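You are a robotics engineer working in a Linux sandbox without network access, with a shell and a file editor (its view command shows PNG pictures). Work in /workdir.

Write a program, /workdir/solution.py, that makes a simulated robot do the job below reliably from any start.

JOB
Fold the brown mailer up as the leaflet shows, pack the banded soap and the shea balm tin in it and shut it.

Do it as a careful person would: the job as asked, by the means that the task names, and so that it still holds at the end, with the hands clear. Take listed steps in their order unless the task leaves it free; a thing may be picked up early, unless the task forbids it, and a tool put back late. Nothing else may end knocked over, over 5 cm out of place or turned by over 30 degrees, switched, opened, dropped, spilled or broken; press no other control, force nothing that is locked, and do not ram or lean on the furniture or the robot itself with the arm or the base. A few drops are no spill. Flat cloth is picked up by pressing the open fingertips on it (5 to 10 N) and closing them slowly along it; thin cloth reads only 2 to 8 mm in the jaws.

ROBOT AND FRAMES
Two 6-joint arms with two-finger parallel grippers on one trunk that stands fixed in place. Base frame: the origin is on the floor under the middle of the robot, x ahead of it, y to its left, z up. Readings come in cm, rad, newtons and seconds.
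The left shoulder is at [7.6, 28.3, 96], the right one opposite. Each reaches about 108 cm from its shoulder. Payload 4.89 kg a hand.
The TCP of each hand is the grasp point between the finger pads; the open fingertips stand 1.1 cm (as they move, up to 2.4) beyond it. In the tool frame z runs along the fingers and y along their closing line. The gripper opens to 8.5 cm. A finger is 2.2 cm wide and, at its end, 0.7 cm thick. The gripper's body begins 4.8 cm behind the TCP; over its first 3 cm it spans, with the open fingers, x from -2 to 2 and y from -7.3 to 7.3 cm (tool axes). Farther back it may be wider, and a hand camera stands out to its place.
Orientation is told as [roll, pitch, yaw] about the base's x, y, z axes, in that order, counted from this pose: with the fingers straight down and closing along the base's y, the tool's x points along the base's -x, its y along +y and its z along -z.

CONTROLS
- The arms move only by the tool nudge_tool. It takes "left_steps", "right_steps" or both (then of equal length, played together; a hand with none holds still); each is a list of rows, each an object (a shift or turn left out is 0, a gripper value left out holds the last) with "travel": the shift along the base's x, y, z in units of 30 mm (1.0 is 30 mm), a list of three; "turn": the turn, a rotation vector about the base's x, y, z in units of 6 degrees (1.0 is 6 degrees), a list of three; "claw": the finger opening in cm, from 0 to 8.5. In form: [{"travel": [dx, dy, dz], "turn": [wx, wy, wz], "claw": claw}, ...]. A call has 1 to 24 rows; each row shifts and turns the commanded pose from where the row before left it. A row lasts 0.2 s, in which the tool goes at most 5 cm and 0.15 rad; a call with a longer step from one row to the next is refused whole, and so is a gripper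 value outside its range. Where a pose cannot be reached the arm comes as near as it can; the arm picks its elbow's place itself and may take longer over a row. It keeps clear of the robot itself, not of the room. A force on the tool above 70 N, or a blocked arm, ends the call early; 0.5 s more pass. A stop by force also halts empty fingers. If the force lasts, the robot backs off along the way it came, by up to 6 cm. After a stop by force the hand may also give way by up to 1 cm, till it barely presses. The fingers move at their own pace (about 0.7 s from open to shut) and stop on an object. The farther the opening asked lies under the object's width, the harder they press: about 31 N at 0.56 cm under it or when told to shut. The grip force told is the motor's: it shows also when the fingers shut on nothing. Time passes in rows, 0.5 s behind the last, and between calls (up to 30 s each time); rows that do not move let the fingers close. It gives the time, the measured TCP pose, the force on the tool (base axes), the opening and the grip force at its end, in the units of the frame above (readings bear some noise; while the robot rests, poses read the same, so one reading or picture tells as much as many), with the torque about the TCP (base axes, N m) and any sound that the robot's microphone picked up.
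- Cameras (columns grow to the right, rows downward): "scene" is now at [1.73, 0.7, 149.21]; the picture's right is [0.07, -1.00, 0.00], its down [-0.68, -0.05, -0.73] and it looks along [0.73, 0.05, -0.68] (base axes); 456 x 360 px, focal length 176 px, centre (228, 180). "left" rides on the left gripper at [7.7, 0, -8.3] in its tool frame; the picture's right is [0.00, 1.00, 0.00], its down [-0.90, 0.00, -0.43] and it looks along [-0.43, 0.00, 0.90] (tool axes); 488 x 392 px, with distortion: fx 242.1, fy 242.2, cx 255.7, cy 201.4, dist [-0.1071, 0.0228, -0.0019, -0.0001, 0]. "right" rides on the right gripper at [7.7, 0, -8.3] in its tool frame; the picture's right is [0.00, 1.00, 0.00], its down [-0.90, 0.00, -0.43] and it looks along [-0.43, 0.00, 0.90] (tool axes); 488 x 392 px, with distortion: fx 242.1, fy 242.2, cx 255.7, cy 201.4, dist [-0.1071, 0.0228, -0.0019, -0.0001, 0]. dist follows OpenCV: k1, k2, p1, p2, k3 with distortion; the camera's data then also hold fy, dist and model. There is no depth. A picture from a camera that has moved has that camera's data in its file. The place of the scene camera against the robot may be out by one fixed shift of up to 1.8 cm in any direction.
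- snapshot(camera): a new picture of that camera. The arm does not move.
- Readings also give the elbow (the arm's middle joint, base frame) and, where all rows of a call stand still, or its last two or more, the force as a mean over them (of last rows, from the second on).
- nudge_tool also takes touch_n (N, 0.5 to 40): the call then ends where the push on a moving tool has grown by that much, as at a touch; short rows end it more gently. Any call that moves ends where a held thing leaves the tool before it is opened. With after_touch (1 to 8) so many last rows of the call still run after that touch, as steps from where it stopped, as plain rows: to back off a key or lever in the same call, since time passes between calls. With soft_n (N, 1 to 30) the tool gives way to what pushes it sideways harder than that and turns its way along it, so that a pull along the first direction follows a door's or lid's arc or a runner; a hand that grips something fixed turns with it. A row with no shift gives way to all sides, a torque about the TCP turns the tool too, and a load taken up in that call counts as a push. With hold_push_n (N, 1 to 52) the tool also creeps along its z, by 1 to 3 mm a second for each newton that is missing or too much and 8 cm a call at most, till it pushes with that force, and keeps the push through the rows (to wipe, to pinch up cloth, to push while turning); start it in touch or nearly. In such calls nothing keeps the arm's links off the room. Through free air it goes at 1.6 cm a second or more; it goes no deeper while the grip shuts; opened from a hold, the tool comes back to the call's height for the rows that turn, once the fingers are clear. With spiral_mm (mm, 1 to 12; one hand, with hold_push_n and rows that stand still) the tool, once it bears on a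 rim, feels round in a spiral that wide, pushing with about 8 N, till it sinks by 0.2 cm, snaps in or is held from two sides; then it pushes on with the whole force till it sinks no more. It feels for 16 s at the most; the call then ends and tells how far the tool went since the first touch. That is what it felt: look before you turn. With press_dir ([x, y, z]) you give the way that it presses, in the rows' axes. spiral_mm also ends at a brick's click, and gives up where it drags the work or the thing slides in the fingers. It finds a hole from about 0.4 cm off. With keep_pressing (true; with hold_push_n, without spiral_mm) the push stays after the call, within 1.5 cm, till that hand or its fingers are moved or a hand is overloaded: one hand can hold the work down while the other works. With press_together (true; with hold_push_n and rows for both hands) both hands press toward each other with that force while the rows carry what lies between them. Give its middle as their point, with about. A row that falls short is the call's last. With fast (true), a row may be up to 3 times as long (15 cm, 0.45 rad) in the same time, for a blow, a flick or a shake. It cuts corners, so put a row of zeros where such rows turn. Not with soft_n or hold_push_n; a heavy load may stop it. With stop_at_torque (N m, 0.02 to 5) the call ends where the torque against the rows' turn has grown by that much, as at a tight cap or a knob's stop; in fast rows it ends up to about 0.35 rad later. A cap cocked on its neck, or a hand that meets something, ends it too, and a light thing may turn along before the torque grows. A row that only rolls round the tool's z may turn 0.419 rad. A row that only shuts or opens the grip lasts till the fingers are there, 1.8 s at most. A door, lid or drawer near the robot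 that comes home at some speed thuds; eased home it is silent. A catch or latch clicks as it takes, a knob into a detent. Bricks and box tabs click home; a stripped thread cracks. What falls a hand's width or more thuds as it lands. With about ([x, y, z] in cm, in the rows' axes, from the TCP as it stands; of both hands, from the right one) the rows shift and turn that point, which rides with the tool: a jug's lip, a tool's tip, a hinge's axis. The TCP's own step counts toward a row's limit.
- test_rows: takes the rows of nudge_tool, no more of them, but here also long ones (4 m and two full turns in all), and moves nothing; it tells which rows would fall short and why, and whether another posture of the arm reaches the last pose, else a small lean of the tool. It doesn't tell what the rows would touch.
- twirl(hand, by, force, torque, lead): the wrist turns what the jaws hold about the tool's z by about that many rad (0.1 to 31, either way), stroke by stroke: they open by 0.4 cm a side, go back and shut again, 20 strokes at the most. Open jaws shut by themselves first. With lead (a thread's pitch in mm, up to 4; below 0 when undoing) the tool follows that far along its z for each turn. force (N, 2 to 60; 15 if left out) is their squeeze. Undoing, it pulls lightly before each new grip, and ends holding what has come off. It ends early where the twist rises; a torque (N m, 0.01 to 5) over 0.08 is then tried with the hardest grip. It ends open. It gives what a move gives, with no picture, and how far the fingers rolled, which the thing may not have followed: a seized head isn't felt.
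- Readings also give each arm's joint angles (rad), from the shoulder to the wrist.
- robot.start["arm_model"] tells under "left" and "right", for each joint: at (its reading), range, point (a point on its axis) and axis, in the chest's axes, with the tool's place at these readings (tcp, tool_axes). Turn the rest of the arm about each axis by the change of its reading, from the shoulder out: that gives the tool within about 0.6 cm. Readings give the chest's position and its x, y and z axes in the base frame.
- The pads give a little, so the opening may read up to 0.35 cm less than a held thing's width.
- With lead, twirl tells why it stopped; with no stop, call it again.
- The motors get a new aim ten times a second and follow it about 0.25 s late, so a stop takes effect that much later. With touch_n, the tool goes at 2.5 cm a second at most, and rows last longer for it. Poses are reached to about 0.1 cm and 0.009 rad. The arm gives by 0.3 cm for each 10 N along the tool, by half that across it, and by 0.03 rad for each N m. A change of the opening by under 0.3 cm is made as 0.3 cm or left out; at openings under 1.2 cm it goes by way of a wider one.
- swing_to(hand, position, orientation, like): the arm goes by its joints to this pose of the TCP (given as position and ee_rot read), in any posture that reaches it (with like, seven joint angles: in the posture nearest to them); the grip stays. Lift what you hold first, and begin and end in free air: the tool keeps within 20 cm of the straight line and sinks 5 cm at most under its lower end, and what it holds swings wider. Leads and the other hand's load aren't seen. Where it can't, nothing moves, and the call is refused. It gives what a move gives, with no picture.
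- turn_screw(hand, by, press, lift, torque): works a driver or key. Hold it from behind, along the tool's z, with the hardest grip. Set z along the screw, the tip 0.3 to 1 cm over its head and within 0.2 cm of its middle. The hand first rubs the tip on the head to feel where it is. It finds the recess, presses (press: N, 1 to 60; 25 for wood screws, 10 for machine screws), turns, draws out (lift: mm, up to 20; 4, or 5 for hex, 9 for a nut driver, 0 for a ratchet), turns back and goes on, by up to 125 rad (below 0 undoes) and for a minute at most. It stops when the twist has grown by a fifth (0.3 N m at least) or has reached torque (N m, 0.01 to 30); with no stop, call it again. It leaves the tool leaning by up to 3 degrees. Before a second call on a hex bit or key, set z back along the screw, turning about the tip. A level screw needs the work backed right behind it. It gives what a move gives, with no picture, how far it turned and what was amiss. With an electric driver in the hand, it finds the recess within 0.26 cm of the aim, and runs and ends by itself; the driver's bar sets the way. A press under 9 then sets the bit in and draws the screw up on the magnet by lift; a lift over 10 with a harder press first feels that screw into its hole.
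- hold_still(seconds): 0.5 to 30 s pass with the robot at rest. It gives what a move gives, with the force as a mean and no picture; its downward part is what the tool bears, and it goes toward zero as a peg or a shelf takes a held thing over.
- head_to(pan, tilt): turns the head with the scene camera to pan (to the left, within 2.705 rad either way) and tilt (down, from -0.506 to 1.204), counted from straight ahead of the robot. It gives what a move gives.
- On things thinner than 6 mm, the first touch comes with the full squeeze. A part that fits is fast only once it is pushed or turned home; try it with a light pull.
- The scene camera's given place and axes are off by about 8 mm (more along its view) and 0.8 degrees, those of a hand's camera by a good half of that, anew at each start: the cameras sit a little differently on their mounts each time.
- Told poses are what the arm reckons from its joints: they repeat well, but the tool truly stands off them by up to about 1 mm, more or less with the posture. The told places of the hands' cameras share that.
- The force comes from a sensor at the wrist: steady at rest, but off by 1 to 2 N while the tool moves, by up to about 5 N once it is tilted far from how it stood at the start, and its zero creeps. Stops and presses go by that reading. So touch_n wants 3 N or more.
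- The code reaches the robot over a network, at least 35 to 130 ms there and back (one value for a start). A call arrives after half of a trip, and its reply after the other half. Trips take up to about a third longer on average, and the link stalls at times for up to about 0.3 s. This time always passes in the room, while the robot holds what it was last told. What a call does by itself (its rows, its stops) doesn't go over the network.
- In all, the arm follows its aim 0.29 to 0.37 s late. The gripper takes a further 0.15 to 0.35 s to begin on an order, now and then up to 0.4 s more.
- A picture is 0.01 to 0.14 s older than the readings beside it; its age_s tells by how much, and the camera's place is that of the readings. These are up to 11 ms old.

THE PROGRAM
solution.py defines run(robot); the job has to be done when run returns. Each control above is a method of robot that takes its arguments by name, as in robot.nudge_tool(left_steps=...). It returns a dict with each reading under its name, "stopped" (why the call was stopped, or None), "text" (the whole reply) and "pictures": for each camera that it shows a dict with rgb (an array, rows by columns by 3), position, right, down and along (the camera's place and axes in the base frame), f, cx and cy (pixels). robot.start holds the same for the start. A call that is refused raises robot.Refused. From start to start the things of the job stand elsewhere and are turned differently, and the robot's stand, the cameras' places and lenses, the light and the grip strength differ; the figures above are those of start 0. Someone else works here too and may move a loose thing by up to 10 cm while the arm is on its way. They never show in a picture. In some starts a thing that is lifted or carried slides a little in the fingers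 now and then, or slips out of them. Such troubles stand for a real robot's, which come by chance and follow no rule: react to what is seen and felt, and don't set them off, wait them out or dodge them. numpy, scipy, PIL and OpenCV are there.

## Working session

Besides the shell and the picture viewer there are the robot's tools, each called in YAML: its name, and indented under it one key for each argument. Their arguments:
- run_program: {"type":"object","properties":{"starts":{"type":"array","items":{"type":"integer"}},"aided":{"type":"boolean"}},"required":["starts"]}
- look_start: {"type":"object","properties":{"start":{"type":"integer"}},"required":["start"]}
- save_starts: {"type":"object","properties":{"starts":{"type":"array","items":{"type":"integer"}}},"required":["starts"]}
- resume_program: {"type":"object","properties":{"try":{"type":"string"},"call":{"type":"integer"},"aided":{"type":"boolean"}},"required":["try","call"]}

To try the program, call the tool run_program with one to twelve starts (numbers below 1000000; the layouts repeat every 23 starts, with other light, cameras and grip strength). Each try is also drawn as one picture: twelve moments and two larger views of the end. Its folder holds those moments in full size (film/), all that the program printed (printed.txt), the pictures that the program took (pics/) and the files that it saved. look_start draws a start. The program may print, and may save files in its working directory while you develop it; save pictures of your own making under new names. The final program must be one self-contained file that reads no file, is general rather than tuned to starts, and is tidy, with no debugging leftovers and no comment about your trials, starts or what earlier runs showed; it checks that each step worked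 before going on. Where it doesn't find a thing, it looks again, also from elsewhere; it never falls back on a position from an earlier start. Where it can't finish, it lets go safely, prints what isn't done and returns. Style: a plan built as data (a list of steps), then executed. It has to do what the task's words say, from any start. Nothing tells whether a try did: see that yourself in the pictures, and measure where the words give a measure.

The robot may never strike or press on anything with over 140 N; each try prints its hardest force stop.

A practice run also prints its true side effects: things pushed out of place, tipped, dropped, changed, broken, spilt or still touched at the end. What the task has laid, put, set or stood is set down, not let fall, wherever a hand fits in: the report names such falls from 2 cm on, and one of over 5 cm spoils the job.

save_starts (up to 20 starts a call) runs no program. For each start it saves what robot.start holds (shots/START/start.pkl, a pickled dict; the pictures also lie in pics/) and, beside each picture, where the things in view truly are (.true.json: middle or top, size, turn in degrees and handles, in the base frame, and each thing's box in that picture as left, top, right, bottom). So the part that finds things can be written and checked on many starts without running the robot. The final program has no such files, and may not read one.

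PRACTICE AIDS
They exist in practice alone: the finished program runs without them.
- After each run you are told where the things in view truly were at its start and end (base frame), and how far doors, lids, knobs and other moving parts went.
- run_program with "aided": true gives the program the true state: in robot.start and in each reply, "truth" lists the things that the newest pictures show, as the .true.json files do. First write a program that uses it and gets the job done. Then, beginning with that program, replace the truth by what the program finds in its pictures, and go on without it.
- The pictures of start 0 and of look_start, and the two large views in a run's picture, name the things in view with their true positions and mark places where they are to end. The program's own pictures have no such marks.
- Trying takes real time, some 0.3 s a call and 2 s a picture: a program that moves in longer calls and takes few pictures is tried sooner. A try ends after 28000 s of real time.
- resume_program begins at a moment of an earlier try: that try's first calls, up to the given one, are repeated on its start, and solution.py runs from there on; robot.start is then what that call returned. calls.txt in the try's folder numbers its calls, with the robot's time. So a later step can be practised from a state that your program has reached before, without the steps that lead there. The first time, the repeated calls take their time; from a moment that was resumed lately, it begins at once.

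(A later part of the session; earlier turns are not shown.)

```bash
cd /workdir && ls dev && cat dev/lib2.py
```

```text
e1.py
e2.py
e3.py
e4.py
e5.py
geo.py
go.sh
kin.py
lib0.py
lib1.py
lib2.py
log.sh
mock.py
pics.py
rect.py
import numpy as np, re, cv2, json, pickle, time
from scipy.spatial.transform import Rotation as Rot
LOG = open('log.txt', 'w')
def log(*a):
    print(*a, file=LOG); LOG.flush()
np.set_printoptions(precision=2, suppress=True)
DOWN = np.diag([-1.0, 1.0, -1.0])
X, Y, Z = np.eye(3)
HANDS = ('left', 'right')
L, R_ = HANDS
class Trouble(Exception): pass
def vec(*a): return np.array(a, float)
def unit(v):
    v = np.asarray(v, float); return v / np.linalg.norm(v)
def zx(z, x):
    z = unit(z); x = np.asarray(x, float); x = unit(x - z * (x @ z))
    return np.column_stack([x, np.cross(z, x), z])
def rot(axis, d): return Rot.from_rotvec(np.radians(d) * np.asarray(axis, float)).as_matrix()
def rz(d): return rot(Z, d)
def sd(a): return np.sin(np.radians(a))
def cd(a): return np.cos(np.radians(a))
def lean(az, tilt, cam):
    return rot([-sd(az), cd(az), 0], tilt) @ zx(-Z, [cd(cam), sd(cam), 0])
def tip_length(w): return np.sqrt(5.7 ** 2 - (w / 2 - 0.6) ** 2) - 3.28
def stand(n, R):
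    n = R.T @ np.asarray(n, float)
    return max(1.1 * abs(n[0]) + 0.7 * abs(n[1]), 0.8 * abs(n[0]) + 1.3 * abs(n[1]) + 0.6 * n[2])
def wrist_roll(h, tcp, R):
    s = 1 if h == 'left' else -1
    z = R[:, 2]; d = tcp - 24.2 * z - [6, 42 * s, 96]
    phi = np.arctan2(d[1], d[0]) + s * np.arcsin(min(1, 13.4 / np.hypot(d[0], d[1])))
    a5 = unit(np.cross(z, [-np.sin(phi), np.cos(phi), 0]))
    return np.arctan2(np.cross(a5, -R[:, 0]) @ z, a5 @ -R[:, 0])
SHORT = {'front wall':'F','back wall':'B','lid':'L','tuck flap':'T','left outer wall':'lo','left wall top':'lt','left inner wall':'li','right outer wall':'ro','right wall top':'rt','right inner wall':'ri','left front ear':'lfe','right front ear':'rfe','left back ear':'lbe','right back ear':'rbe','left lid wing':'lw','right lid wing':'rw'}
HINGES = dict(F=(None, (0, -5.15), 270), B=(None, (0, 5.15), 90), L=('B', (0, 10.95), 90), T=('L', (0, 20.9), 90))
for _c, _s, _a in (('l', -1, 180), ('r', 1, 0)):
    HINGES.update({_c + 'o': (None, (8.8 * _s, 0), _a), _c + 't': (_c + 'o', (14.6 * _s, 0), _a), _c + 'i': (_c + 't', (15.25 * _s, 0), _a),
                   _c + 'fe': ('F', (8.5 * _s, 0), _a), _c + 'be': ('B', (8.5 * _s, 0), _a), _c + 'w': ('L', (7.7 * _s, 0), _a)})
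def about(c, Q, pose): return (c + Q @ (pose[0] - c), Q @ pose[1], *pose[2:])
def folded(name, pose, **ang):
    while name:
        parent, c, az = HINGES[name]
        pose = about(vec(*c, 0.15), rot([sd(az), -cd(az), 0], ang.get(name, 0)), pose); name = parent
    return pose
def heading(az): return vec(cd(az), sd(az), 0)
def moved(pose, d): return (pose[0] + d, *pose[1:])
def cis(a): return np.exp(1j * np.radians(a))
def mirror(s, pose): return pose if s > 0 else (pose[0] * [-1, 1, 1], np.diag([-1, 1, 1]) @ pose[1] @ np.diag([1, -1, 1]), *pose[2:])
def against(name, uv, R, gap=0, **ang):
    p, Q = folded(name, (vec(*uv, 0), np.eye(3)), **ang)
    return p - (stand(-Q[:, 2], R) + gap) * Q[:, 2], R
HAND = {-1: 'left', 1: 'right'}
class Bot:
    """points are fingertip middles (for the opening last asked) in the mailer frame"""
    def __init__(s, robot):
        s.r = robot; s.last = robot.start; s.T = {}; s.n = 0; s.upd(robot.start); s.shown = {}
        if 'left_position' not in s.last: s.call('hold_still', seconds=0.5)
        s.cmd = {h: s.pose(h) for h in HANDS}
        s.claw = {h: min(8.5, max(0, s.last[h + '_gripper_width'])) for h in HANDS}
        s.holder = None; s.o = np.zeros(3); s.M = np.eye(3); s.dry = hasattr(robot, 'dry')  and robot.dry is True
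    def upd(s, o):
        s.seen = set()
        for t in o.get('truth', []): s.T[t['name']] = t; s.seen.add(t['name'])
    def pose(s, h):
        return np.array(s.last[h + '_position'], float), Rot.from_euler('xyz', s.last[h + '_ee_rot']).as_matrix() @ DOWN
    def call(s, name, **k):
        o = getattr(s.r, name)(**k); s.n += 1
        if 'left_position' in o: s.last = o
        s.upd(o)
        return o
    def ang(s, n): return s.T['brown mailer ' + {v: k for k, v in SHORT.items()}[n]]['now']
    def state(s, **ang):
        if s.dry: s.r.bot = s; s.r.ang.update(ang)
    def need(s, n, a):
        if not s.dry and s.ang(n) < a: raise Trouble(f'{n} under {a}')
    def angles(s, full=False):
        m = s.T['brown mailer']
        d = s.M.T @ (np.array(m['centre']) - s.o); dy = m['yaw'] - np.degrees(np.arctan2(s.M[1, 0], s.M[0, 0]))
        t = 'MOVED(%.1f %.1f %.1f y%.0f t%d) ' % (*d, dy, m['tilt']) if np.hypot(*d[:2]) > 0.16 or abs(dy) > 1.1 or m['tilt'] else ''
        for k, v in SHORT.items():
            if 'brown mailer ' + k in s.seen:
                a = s.T['brown mailer ' + k]['now']
                if abs(a - (0 if full else s.shown.get(v, 0))) > 0.9: t += f'{v}={a:.0f} '; s.shown[v] = a
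        return t
    def tip(s, h):
        p, R = s.pose(h); return s.M.T @ (p + tip_length(s.claw[h]) * R[:, 2] - s.o)
    def here(s, h):
        p, R = s.cmd[h]; return s.M.T @ (p + tip_length(s.claw[h]) * R[:, 2] - s.o), s.M.T @ R
    def force(s, h): return s.M.T @ np.array(s.last[h + '_force'])
    def show(s, tag, hands=HANDS):
        o = s.last; t = f"#{s.n} {o['clock']:.0f}s {tag}:"
        extra = [l for l in o['text'].split('\n') if l and not l.startswith(('clock', 'left_', 'right_', 'chest', 'head', 'left joints', 'right joints', 'stops so far'))]
        if not tag and not extra: return
        for h in hands:
            t += " %s(%.2f %.2f %.2f) F(%.1f %.1f %.1f)" % (h[0], *s.tip(h), *s.force(h))
            if o[h + '_gripper_width'] > 0.02: t += f" w{o[h + '_gripper_width']}"
        if s.holder and s.holder not in hands: t += f" H{s.force(s.holder)[2]:.0f}"
        log(t, s.angles(), *[e[:18] if 'as much as was' in e else e[:170] for e in extra])
    def segment(s, h, pt, step):
        p0, Ra = s.cmd[h]
        if len(pt) > 2: s.claw[h] = pt[2]
        R = s.M @ pt[1]; p = s.o + s.M @ np.asarray(pt[0], float) - tip_length(s.claw[h]) * R[:, 2]
        c = np.cross(Ra[:, 2], R[:, 2]); w = c / (np.linalg.norm(c) + 1e-12) * np.arctan2(np.linalg.norm(c), Ra[:, 2] @ R[:, 2])
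        spin = Rot.from_matrix((Rot.from_rotvec(w).as_matrix() @ Ra).T @ R).as_rotvec()[2]
        at = lambda t: (p0 + t * (p - p0), Rot.from_rotvec(t * w).as_matrix() @ Ra @ rz(np.degrees(spin * t)))
        spin -= 2 * np.pi * np.round(np.unwrap([wrist_roll(h, *at(t)) for t in np.linspace(0, 1, 5)])[-1] / (2 * np.pi))
        s.cmd[h] = (p, R)
        return at, int(max(1, np.ceil(np.linalg.norm(p - p0) / step), np.ceil(np.hypot(np.linalg.norm(w), spin) / 0.14)))
    def both(s, paths, step=3.5, tag='', **k):
        now = dict(s.cmd); way = {h: [] for h in paths}
        for pts in zip(*paths.values()):
            segs = {h: s.segment(h, pt, step) for h, pt in zip(paths, pts)}; n = max(m for _, m in segs.values())
            for (h, (at, _)), pt in zip(segs.items(), pts): way[h] += [(*at((i + 1) / n), *pt[2:]) for i in range(n)]
        n = len(way[h]); i = 0
        if s.holder and s.holder not in way and 'hold_push_n' not in k: way[s.holder] = [s.cmd[s.holder]] * n
        if s.dry: s.r.tag = tag
        while i < n:
            rows = {}
            for h, P in way.items():
                P = [now[h]] + P[i:i + 24]; now[h] = P[-1]
                rows[h + '_steps'] = [dict(travel=list((q[0] - p[0]) / 3), turn=list(np.degrees(Rot.from_matrix(q[1] @ p[1].T).as_rotvec()) / 6), **{'claw': float(w) for w in q[2:]}) for p, q in zip(P, P[1:])]
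            o = s.call('nudge_tool', **rows, **k)
            for g in HANDS:
                if g not in way: s.cmd[g] = s.pose(g)
            if o['stopped'] and 'left the tool' in o['stopped']:
                i += int(re.search(r'row (\d+)', o['text']).group(1)) - 1; now = {h: s.pose(h) for h in way}; log('  (left the tool)'); continue
            if o['stopped'] or 'reach' in o['text']:
                for g in way: s.cmd[g] = s.pose(g)
                if not (o['stopped'] and 'as much as was' in o['stopped']):
                    s.show(tag, tuple(paths)); raise Trouble('stopped')
                break
            i += 24
            if i < n: s.show('', tuple(paths))
        s.show(tag, tuple(paths))
        return o
    def path(s, h, pts, claw=None, **k):
        pts = list(pts)
        if claw is not None: pts[0] = (*pts[0][:2], claw)
        return s.both({h: pts}, **k)
    def go(s, h, tip, R, **k): return s.path(h, [(tip, R)], **k)
    def shift(s, h, *ds, **k):
        p, R = s.here(h); return s.path(h, [(p + d, R) for d in np.cumsum(np.array(ds, float), 0)], **k)
    def grip(s, h, w, tag='grip'):
        p, R = s.here(h); return s.go(h, p + (tip_length(w) - tip_length(s.claw[h])) * R[:, 2], R, claw=w, tag=tag)
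    def snap(s, c): return s.call('snapshot', camera=c)
    def wait(s, t): s.call('hold_still', seconds=t); s.show('wait')
    def refit(b):
        if b.dry and b.o.any(): return
        T = b.T; b.o = np.array(T['brown mailer']['centre'][:2] + [74.0])
        P, Q = [[0, 0]], [b.o[:2].copy()]
        for n, p in (('left outer wall', (-8.8, 0)), ('right outer wall', (8.8, 0)), ('front wall', (0, -5.15)), ('back wall', (0, 5.15))):
            if 'brown mailer ' + n in b.seen: P.append(p); Q.append(T['brown mailer ' + n]['pivot'][:2])
        y = T['brown mailer']['yaw']
        if len(P) > 3:
            P = np.array(P) @ [1, 1j]; Q = np.array(Q) @ [1, 1j]
            y = np.clip(np.degrees(np.angle(np.vdot(P - P.mean(), Q - Q.mean()))), y - 0.5, y + 0.5)
            c = Q.mean() - P.mean() * np.exp(1j * np.radians(y)); b.o[:2] = c.real, c.imag
        b.M = rz(y)
    def table_edge(b):
        g = b.T.get('gift tray', dict(centre=[53, 56.6], yaw=-45)); n = b.M.T @ heading(g['yaw'] + 90)
        return n, n @ b.M.T @ (b.o - vec(*g['centre'][:2], 0)) + 18
    def hold(b, h, uv, R, claw=8.5, depth=1.8, z0=8, via=()):
        low = 1.1 * abs(R[2, 0]) + (0.7 + claw / 2) * abs(R[2, 1]); e = vec(*uv, 0)
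        b.path(h, list(via) + [(e + z0 * Z, R), (e + (low + 0.8) * Z, R)], claw=claw)
        b.go(h, e + (low + 0.3 - depth) * Z, R, step=0.5, tag='hold'); b.holder = h
    def unhold(b, *ds):
        h = b.holder; b.holder = None; b.shift(h, *(ds or [9 * Z]), tag='unhold')
    def edge_lift(b, h, hinge, out, r, R, push=0.5, upto=60, half=1.1, via=(), z0=9):
        hinge = vec(*hinge, 0); out = vec(*out, 0)
        p = hinge + out * (r + half + 0.5)
        b.path(h, list(via) + [(p + z0 * Z, R), (p + 0.5 * Z, R), (p - 0.1 * Z, R), (p - 0.1 * Z, R), (hinge + out * (r + half - push) - 0.1 * Z, R)], claw=0, tag='preload')
        pts = [(hinge + out * (r * cd(a) + half - push * np.interp(a, [12, 40], [1, 0])) + Z * (r * sd(a) * 0.9), R) for a in np.arange(5, upto + 1, 5)]
        b.path(h, pts, tag='arc')
def run(robot):
    t0 = time.time(); b = Bot(robot)
    try: main(b)
    except Trouble as e: log('TROUBLE', e)
    log('end', b.angles(True), 'real %.0f s' % (time.time() - t0))
```

```bash
cd /workdir && cat dev/e2.py dev/e3.py dev/e4.py dev/go.sh dev/log.sh
```

```text
def cis(a): return np.exp(1j * np.radians(a))
COM, GYR = 6.0j, 13.3
CORNERS = [(13.1 + 4.75j, 225), (-13.1 + 4.75j, 315), (13.1 - 4.75j, 135), (-13.1 - 4.75j, 45)]
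def pushes():
    out = []
    for q, mid in CORNERS:
        for a in (-45, -22, 0, 22, 45):
            f = cis(mid + a); w = ((q - COM).conjugate() * f).imag / GYR ** 2 + 1e-9
            centre = COM + 1j * f / w
            for s in (0.7, 1.4, 2.2, 3, 4, 5, 6.5, 8, 10, 12, 14):
                t = np.sign(w) * s / abs(q - centre)
                out.append((q, mid, centre, t, s, centre * (1 - np.exp(1j * t))))
    return out
def table_pose(b):
    g = b.T['gift tray']; e = cis(g['yaw'])
    return (complex(*b.o[:2]) - complex(*g['centre'][:2])) / e + 18j, np.angle(complex(*b.M[:2, 0]) / e)
def place(b):
    P = pushes(); T = np.array([p[3] for p in P]); D = np.array([p[5] for p in P]); S = np.array([p[4] for p in P])
    cost = lambda z, y: np.sqrt(((z.imag - 9) / 0.5) ** 2 + ((np.degrees(y) + 30) / 2.5) ** 2 + (np.maximum(0, abs(z.real - 39) - 2) / 1) ** 2)
    for i in range(7):
        b.refit(); z, y = table_pose(b); log('pose', np.round(z, 1), np.degrees(y).round(1))
        if cost(z, y) < 1 or (b.dry and i): break
        z1, y1 = z + D * np.exp(1j * y), y + T
        z2, y2 = z1[:, None] + D * np.exp(1j * y1[:, None]), y1[:, None] + T
        c = np.minimum(cost(z1, y1), (cost(z2, y2) + 0.02 * S).min(1) + 0.5) + 0.02 * S + 0.02 * cost(z1, y1) + 10 * ((z1.imag < 5) | (z1.real < 32.5))
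        k = np.argmin(c); q, mid, centre, t, s, _ = P[k]; log('push', q, s, 'expect', np.round(z1[k], 1), np.degrees(y1[k]).round(1))
        p = q - complex(1.1 * np.sign(cd(mid)), 0.7 * np.sign(sd(mid))); p0 = p - 0.8 * cis(mid); R = lean(0, 0, 180)
        v = lambda p, h: vec(p.real, p.imag, h)
        pts = [(v(p0, 8), R), (v(p0, 1), R), (v(p0, 0.0), R), (v(p0, 0.0), R)]
        pts += [(v(centre + (p - centre) * np.exp(1j * a), 0.0), rz(np.degrees(a)) @ R) for a in np.linspace(0, t, int(s / 1.0) + 2)]
        e, Re = pts[-1]; back = v(-0.4 * cis(mid) * np.exp(1j * t), 0)
        b.path('left', pts + [(e, Re), (e + back, Re), (e + back + 8 * Z, Re)], claw=0, tag='push')
def main(b):
    place(b)
def back_wall(b):
    n, c = b.table_edge()
    RH = lean(-60, 50, -60); toe = -1.1 * RH[:, 0]; p = vec(6.5, -9.9, 0.3)
    tilt = lambda a, pose: about(-c * n, rot(np.cross(n, Z), a), pose)
    def fork(a, beta, w): return folded('lw', (vec(-11, 16.3, 0.15) + 1.5 * heading(-beta), zx(heading(-beta), heading(270 - beta))), B=a, lw=w)
    f = fork(0, 0, 40)
    b.both({'right': [(p + toe + 8 * Z, RH, 0), (p + toe + 0.6 * Z, RH)], 'left': [(*moved(f, [-5, 0, 10]), 6.5), moved(f, [-5, 0, 3.2])]})
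    b.path('right', [(tilt(a, (p, RH))[0] + toe, RH) for a in np.linspace(0, 11, 4)], tag='tilt')
    b.path('left', [moved(f, 3.2 * Z)], step=1.5)
    b.path('left', [moved(f, 3.2 * Z)] * 6, claw=0, tag='close')
    b.both({'right': [(p + toe + 0.2 * Z, RH), (p + toe + 1.5 * Z, RH)], 'left': [f, f]}, step=0.5, tag='down')
    b.hold('right', (2.5, -4), lean(-60, 65, -60), claw=0, z0=2.5, depth=1.3)
    arc = lambda a: fork(a, np.interp(a, [0, 60], [0, 42]), np.interp(a, [50, 150], [40, -15]))
    for a0, a1 in ((0, 135), (135, 75)):
        b.path('left', [arc(a) for a in np.linspace(a0, a1, abs(a1 - a0) // 6 + 1)], tag=f'a{a1}')
    b.grip('left', 4)
    b.shift('left', -7 * b.here('left')[1][:, 2], tag='out')
def overbend(b):
    face = lambda a: against('B', (-4, 9.9), lean(140, np.interp(a, [80, 150], [45, 15]), 140), B=a)
    b.state(B=60, lw=10)
    b.path('left', [moved(face(60), [-13, 2, 6]), moved(face(60), [-11, 4, 1]), moved(face(60), [0, 3, 0])], claw=0, tag='behind')
    b.path('left', [face(a) for a in range(60, 141, 10)], tag='b140!')
    b.path('left', [face(a) for a in range(145, 181, 5)], tag='b180!')
    for i in range(4): b.shift('left', [0, 0, -0.4], tag='more!')
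    b.path('left', [face(a) for a in range(177, 80, -12)] + [moved(face(80), [-12, 3, 5])], tag='off!')
    b.state(B=90, L=-15, lbe=-45, rbe=-45)
    b.unhold(3 * Z, [6, -10, 0])
def front_wall(b):
    b.hold('left', (0, 2.4), lean(210, 32, 270), claw=0, z0=10, via=[(vec(-19, -1, 12), lean(200, 30, 220)), (vec(-12, 0, 10), lean(210, 32, 270))], depth=1.3)
    face = lambda a: against('F', (5, -9.45), lean(-70, np.interp(a, [30, 140], [60, 35]), -70), F=a)
    b.path('right', [moved(face(0), [2, -6, 2]), moved(face(0), [2, -5, -1.5]), moved(face(0), [0, 0, -1.5])], claw=0, tag='under')
    b.path('right', [face(a) for a in range(0, 91, 10)], tag='f90')
    b.path('right', [face(a) for a in np.linspace(100, 155, 7)], tag='f155')
    b.path('right', [face(a) for a in range(145, 54, -15)] + [moved(face(55), [2, -3, 7])], tag='off')
    b.unhold(9 * Z, [-10, -6, 2])
def pinch_front(b, s):
    h = HAND[s]; f = mirror(s, (vec(4, -5.15, 3.4), lean(0, 45, 0)))
    b.path(h, [moved(f, [0, -1.5, 7]), moved(f, [0, -0.5, 0])], claw=4)
    b.path(h, [f] * 7, claw=0, tag='pinch')
    b.shift(h, -0.5 * Z, tag='seat'); b.holder = h
def let_go(b):
    h = b.holder; b.holder = None; s = -1 if h == 'left' else 1
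    b.shift(h, 0.4 * Z); b.grip(h, 4); b.shift(h, [0, -0.5, 6], [9 * s, -3, 1], tag='gone')
def ears(b, s):
    h = HAND[s]
    for name, sv, az, a0, top in (('rfe', -1, 0, -10, 160), ('rbe', 1, -25, -48, 160)):
        face = lambda a, gap=0: mirror(s, against(name, (12.1, sv * 6.6), lean(np.interp(a, [0, 90], [min(15 * sv, 5), az]), 45, 270), gap, F=90, B=90, **{name: a}))
        b.path(h, [moved(face(a0, 2), [6 * s, -1, 5]), moved(face(a0, 2), [4.5 * s, 0.5, 2]), face(a0, 2)] + [face(a) for a in np.linspace(a0, top, 14)], claw=0, tag='ear'); b.wait(4)
        b.path(h, [face(a) for a in (140, 115, 90, 60)] + [moved(face(60), [5 * s, 0, 3])], tag='off'); b.snap(h); b.state(**{h[0] + name[1:]: 90})
def side(b, s):
    h = HAND[s]; H = HAND[-s]; W = 4.6
    def outer(u, z, tilt, w=W):
        R = lean(0, tilt, 270)
        return mirror(s, (vec(u, 0, z) + w / 2 * vec(-cd(tilt), 0, sd(tilt)), R, w))
    seat = b.here(H); up = about(vec(-8.8 * s, 0, 0), rot(Y, -7 * s), moved(seat, 0.5 * Z))
    b.both({h: [outer(24, 9, 50), outer(24, 0.9, 50)], H: [seat, up]}, tag='tilt')
    b.path(h, [outer(17.8, 0.9, 50)], step=1.5)
    b.path(H, [seat], step=0.4, tag='seat')
    b.path(h, [outer(8.8 + 9 * cd(a), 9 * sd(a), 50) for a in range(10, 106, 8)], tag='up')
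    b.path(h, [outer(8.8 + 9 * cd(a), 9 * sd(a), 50) for a in range(90, 44, -15)] + [outer(21, 9.5, 50), outer(23, 3, 50)], tag='off')
    b.path(h, [outer(16, 3, 50), outer(12, 4.8, 50)], step=1, tag='plough')
    b.path(h, [outer(9.0, 4.8, 50)], step=0.6, tag='over')
    b.path(h, [outer(9.0, 4.8, t) for t in (43, 36, 29, 22)], tag='t22')
    b.path(h, [outer(9.0, 4.8, t) for t in (15, 8, 0)], tag='t0')
    b.path(h, [outer(9.0, 3.8, 0, 3.5)] * 2 + [outer(9.0, z, 0, 3.1) for z in (2.8, 2.2, 1.6, 1.1)], tag='down')
    b.path(h, [outer(9.0, 1.2, 0, 2.4)] * 2, tag='2.4')
    b.path(h, [outer(9.0, 1.3, 0, 1.7)] * 2, tag='1.7')
    b.go(h, vec(8.47 * s, 0, 1.3), b.here(h)[1], claw=0.3, tag='shut!')
    c = h[0]; b.state(**{c + k: 90 for k in ('o', 't', 'i')})
    b.grip(h, 3, tag='open!'); R = b.here(h)[1]
    b.go(h, vec(8.4 * s, 0, 7.3), R); b.path(h, [(vec(8.2 * s, 0, z), R) for z in (7.3, 7.3, 7.3, 7.3, 7.3, 6.6, 6.2, 5.9, 5.6, 5.5)], claw=0, tag='press')
    b.shift(h, 3 * Z, [9 * s, -2, 2], tag='off'); b.snap(h)
def carry(b, du, dv, yaw):
    h = b.holder; p = b.here(h); way = lambda t: moved(about(0 * Z, rz(yaw * t), p), [du * t, dv * t, 0])
    b.path(h, [moved(way(t), 0.5 * Z) for t in np.linspace(0, 1, 7)] + [way(1)], tag='carry!')
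    b.o = b.o + b.M @ [du, dv, 0]; b.M = b.M @ rz(yaw)
def wing(b, s, L=-8):
    h = HAND[s]; R = zx(heading(220), heading(-50))
    def at(d, n, w=4): return mirror(s, folded('L', (vec(7.7 + d + 0.7, 15.45, 0.15 + n - w / 2), R, w), B=89, L=L))
    b.path(h, [at(10, 2), at(8, -2.5), at(3.5, -2.5)], tag='behind')
    b.path(h, [at(3.5 * cd(a), 3.5 * sd(a) - 0.7) for a in range(0, 91, 15)], tag='w90!'); b.state(**{h[0] + 'w': 135})
    b.path(h, [at(-d, 2.8) for d in (0.7, 1.4, 2.1, 2.8)], tag='w135')
    b.path(h, [at(-2.8, w - 0.15, w) for w in (3, 2.3, 1.6, 1.0, 1.0)], tag='crease'); b.wait(4)
    b.path(h, [at(-2.8, 2.8)] * 4 + [at(d, 2.8) for d in (-1.5, 0, 3, 6, 9)], tag='off!'); b.state(**{h[0] + 'w': 92})
def tuck(b, u=-2):
    h = 'left'; R = zx(-Y, -X)
    at = lambda L, T, d=2: folded('T', (vec(u, 20.9 + d, 0.15), R), B=89, L=L, T=T)
    b.path(h, [moved(at(-8, 0, 8), [-14, -2, 0]), at(-8, 0, 8), at(-8, 0)], claw=6, tag='over')
    b.path(h, [at(-8, 0)] * 6, claw=0, tag='pinch')
    b.path(h, [at(-8 - 45 * t, 137 * t) for t in np.linspace(0, 1, 16)], tag='crease!'); b.wait(4)
    b.path(h, [at(-25 - 28 * t, 78 + 59 * t) for t in np.linspace(1, 0, 6)], tag='back!'); b.state(L=-25, T=78)
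    b.path(h, [at(-25, 78)] * 4 + [at(-25, 78, 8)], claw=4, tag='off')
def lid(b, u=0):
    h = 'left'
    on = lambda name, v, L, T: folded(name, (vec(u, v, 0), np.eye(3)), B=89, L=L, T=T)[0]
    def pushing(L, tilt, w):
        R = lean(270, tilt, 180); return on('L', 18.95, L, 0) + w / 2 * vec(0, -cd(tilt), -sd(tilt)), R, w
    def corner(L, T):
        d = on('L', 18.95, L, T) - on('T', 23.6, L, T); return pushing(L, np.degrees(np.arctan2(d[2], d[1])), np.linalg.norm(d))
    b.path(h, [moved(pushing(-25, 0, 8.5), [0, -3, 7]), moved(pushing(-25, 0, 8.5), [0, 2.5, 6]), moved(pushing(-25, 0, 8.5), [0, 2.5, 0])], tag='over')
    b.path(h, [pushing(L, 0, np.interp(L, [0, 35], [8.5, 4.6])) for L in range(-20, 36, 5)], tag='L35!')
    b.path(h, [corner(L, T) for L, T in zip(np.linspace(40, 52, 5), np.linspace(80, 118, 5))], tag='corner!')
    b.path(h, [corner(L, 118) for L in range(55, 71, 3)], tag='enter!')
    b.path(h, [pushing(70, t, w) for t, w in ((35, 2.7), (28, 3.2), (21, 4), (15, 5), (15, 5))], tag='free!')
    for L0, L1 in ((72, 84), (84, 88), (88, 92)): b.path(h, [pushing(L, 15, 5) for L in range(L0 + 2, L1 + 1, 2)], tag=f'L{L1}!')
    b.wait(4)
    b.path(h, [pushing(L, 15, 5) for L in range(90, 69, -3)], tag='ease!'); b.shift(h, 8 * Z, tag='off!'); b.snap(h)
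def pinch_side(b, s):
    h = HAND[s]; f = mirror(s, (vec(8.47, -0.8, 3.3), lean(270, 22, 270)))
    b.path(h, [moved(f, [3 * s, -5, 7]), moved(f, [0, -2.5, 5.5]), f], claw=4)
    b.path(h, [f] * 7, claw=0, tag='pinch!')
    b.shift(h, -0.5 * Z, tag='seat!'); b.holder = h
def let_side(b):
    h = b.holder; b.holder = None; s = -1 if h == 'left' else 1
    b.shift(h, 0.4 * Z, tag='!'); b.grip(h, 4); b.shift(h, [0, -2.5, 5.5], [7 * s, -3, 2], tag='gone')
def main(b):
    b.refit(); b.state(F=90, B=89, L=-8, lo=90, lt=90, li=90, lfe=90, lbe=90, rfe=-4, rbe=-42, lw=7)
    pinch_side(b, -1); carry(b, 0, -3, -20); ears(b, 1); side(b, 1); wing(b, 1); carry(b, -1, 3, 20); let_side(b)
    pinch_side(b, 1); wing(b, -1); tuck(b); let_side(b)
    R = lean(0, 35, 270); p = vec(8.9, -1, 6.5)
    b.path('right', [(p + [3, -2, 5], R), (p + 0.5 * Z, R)], claw=0); b.go('right', p - 1.1 * Z, R, step=0.5, tag='hold'); b.holder = 'right'
    lid(b); b.unhold(5 * Z); b.wait(5)
#!/bin/bash
cd /workdir; f=$1; shift; cat dev/lib2.py dev/e3.py $f > solution.py; python3 dev/mock.py "$@"
#!/bin/bash
cd /workdir; d=$(ls -d runs/$1* | tail -1); echo $(date +%T) $d "last call: $(tail -1 $d/calls.txt)"; cat $d/log.txt
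```

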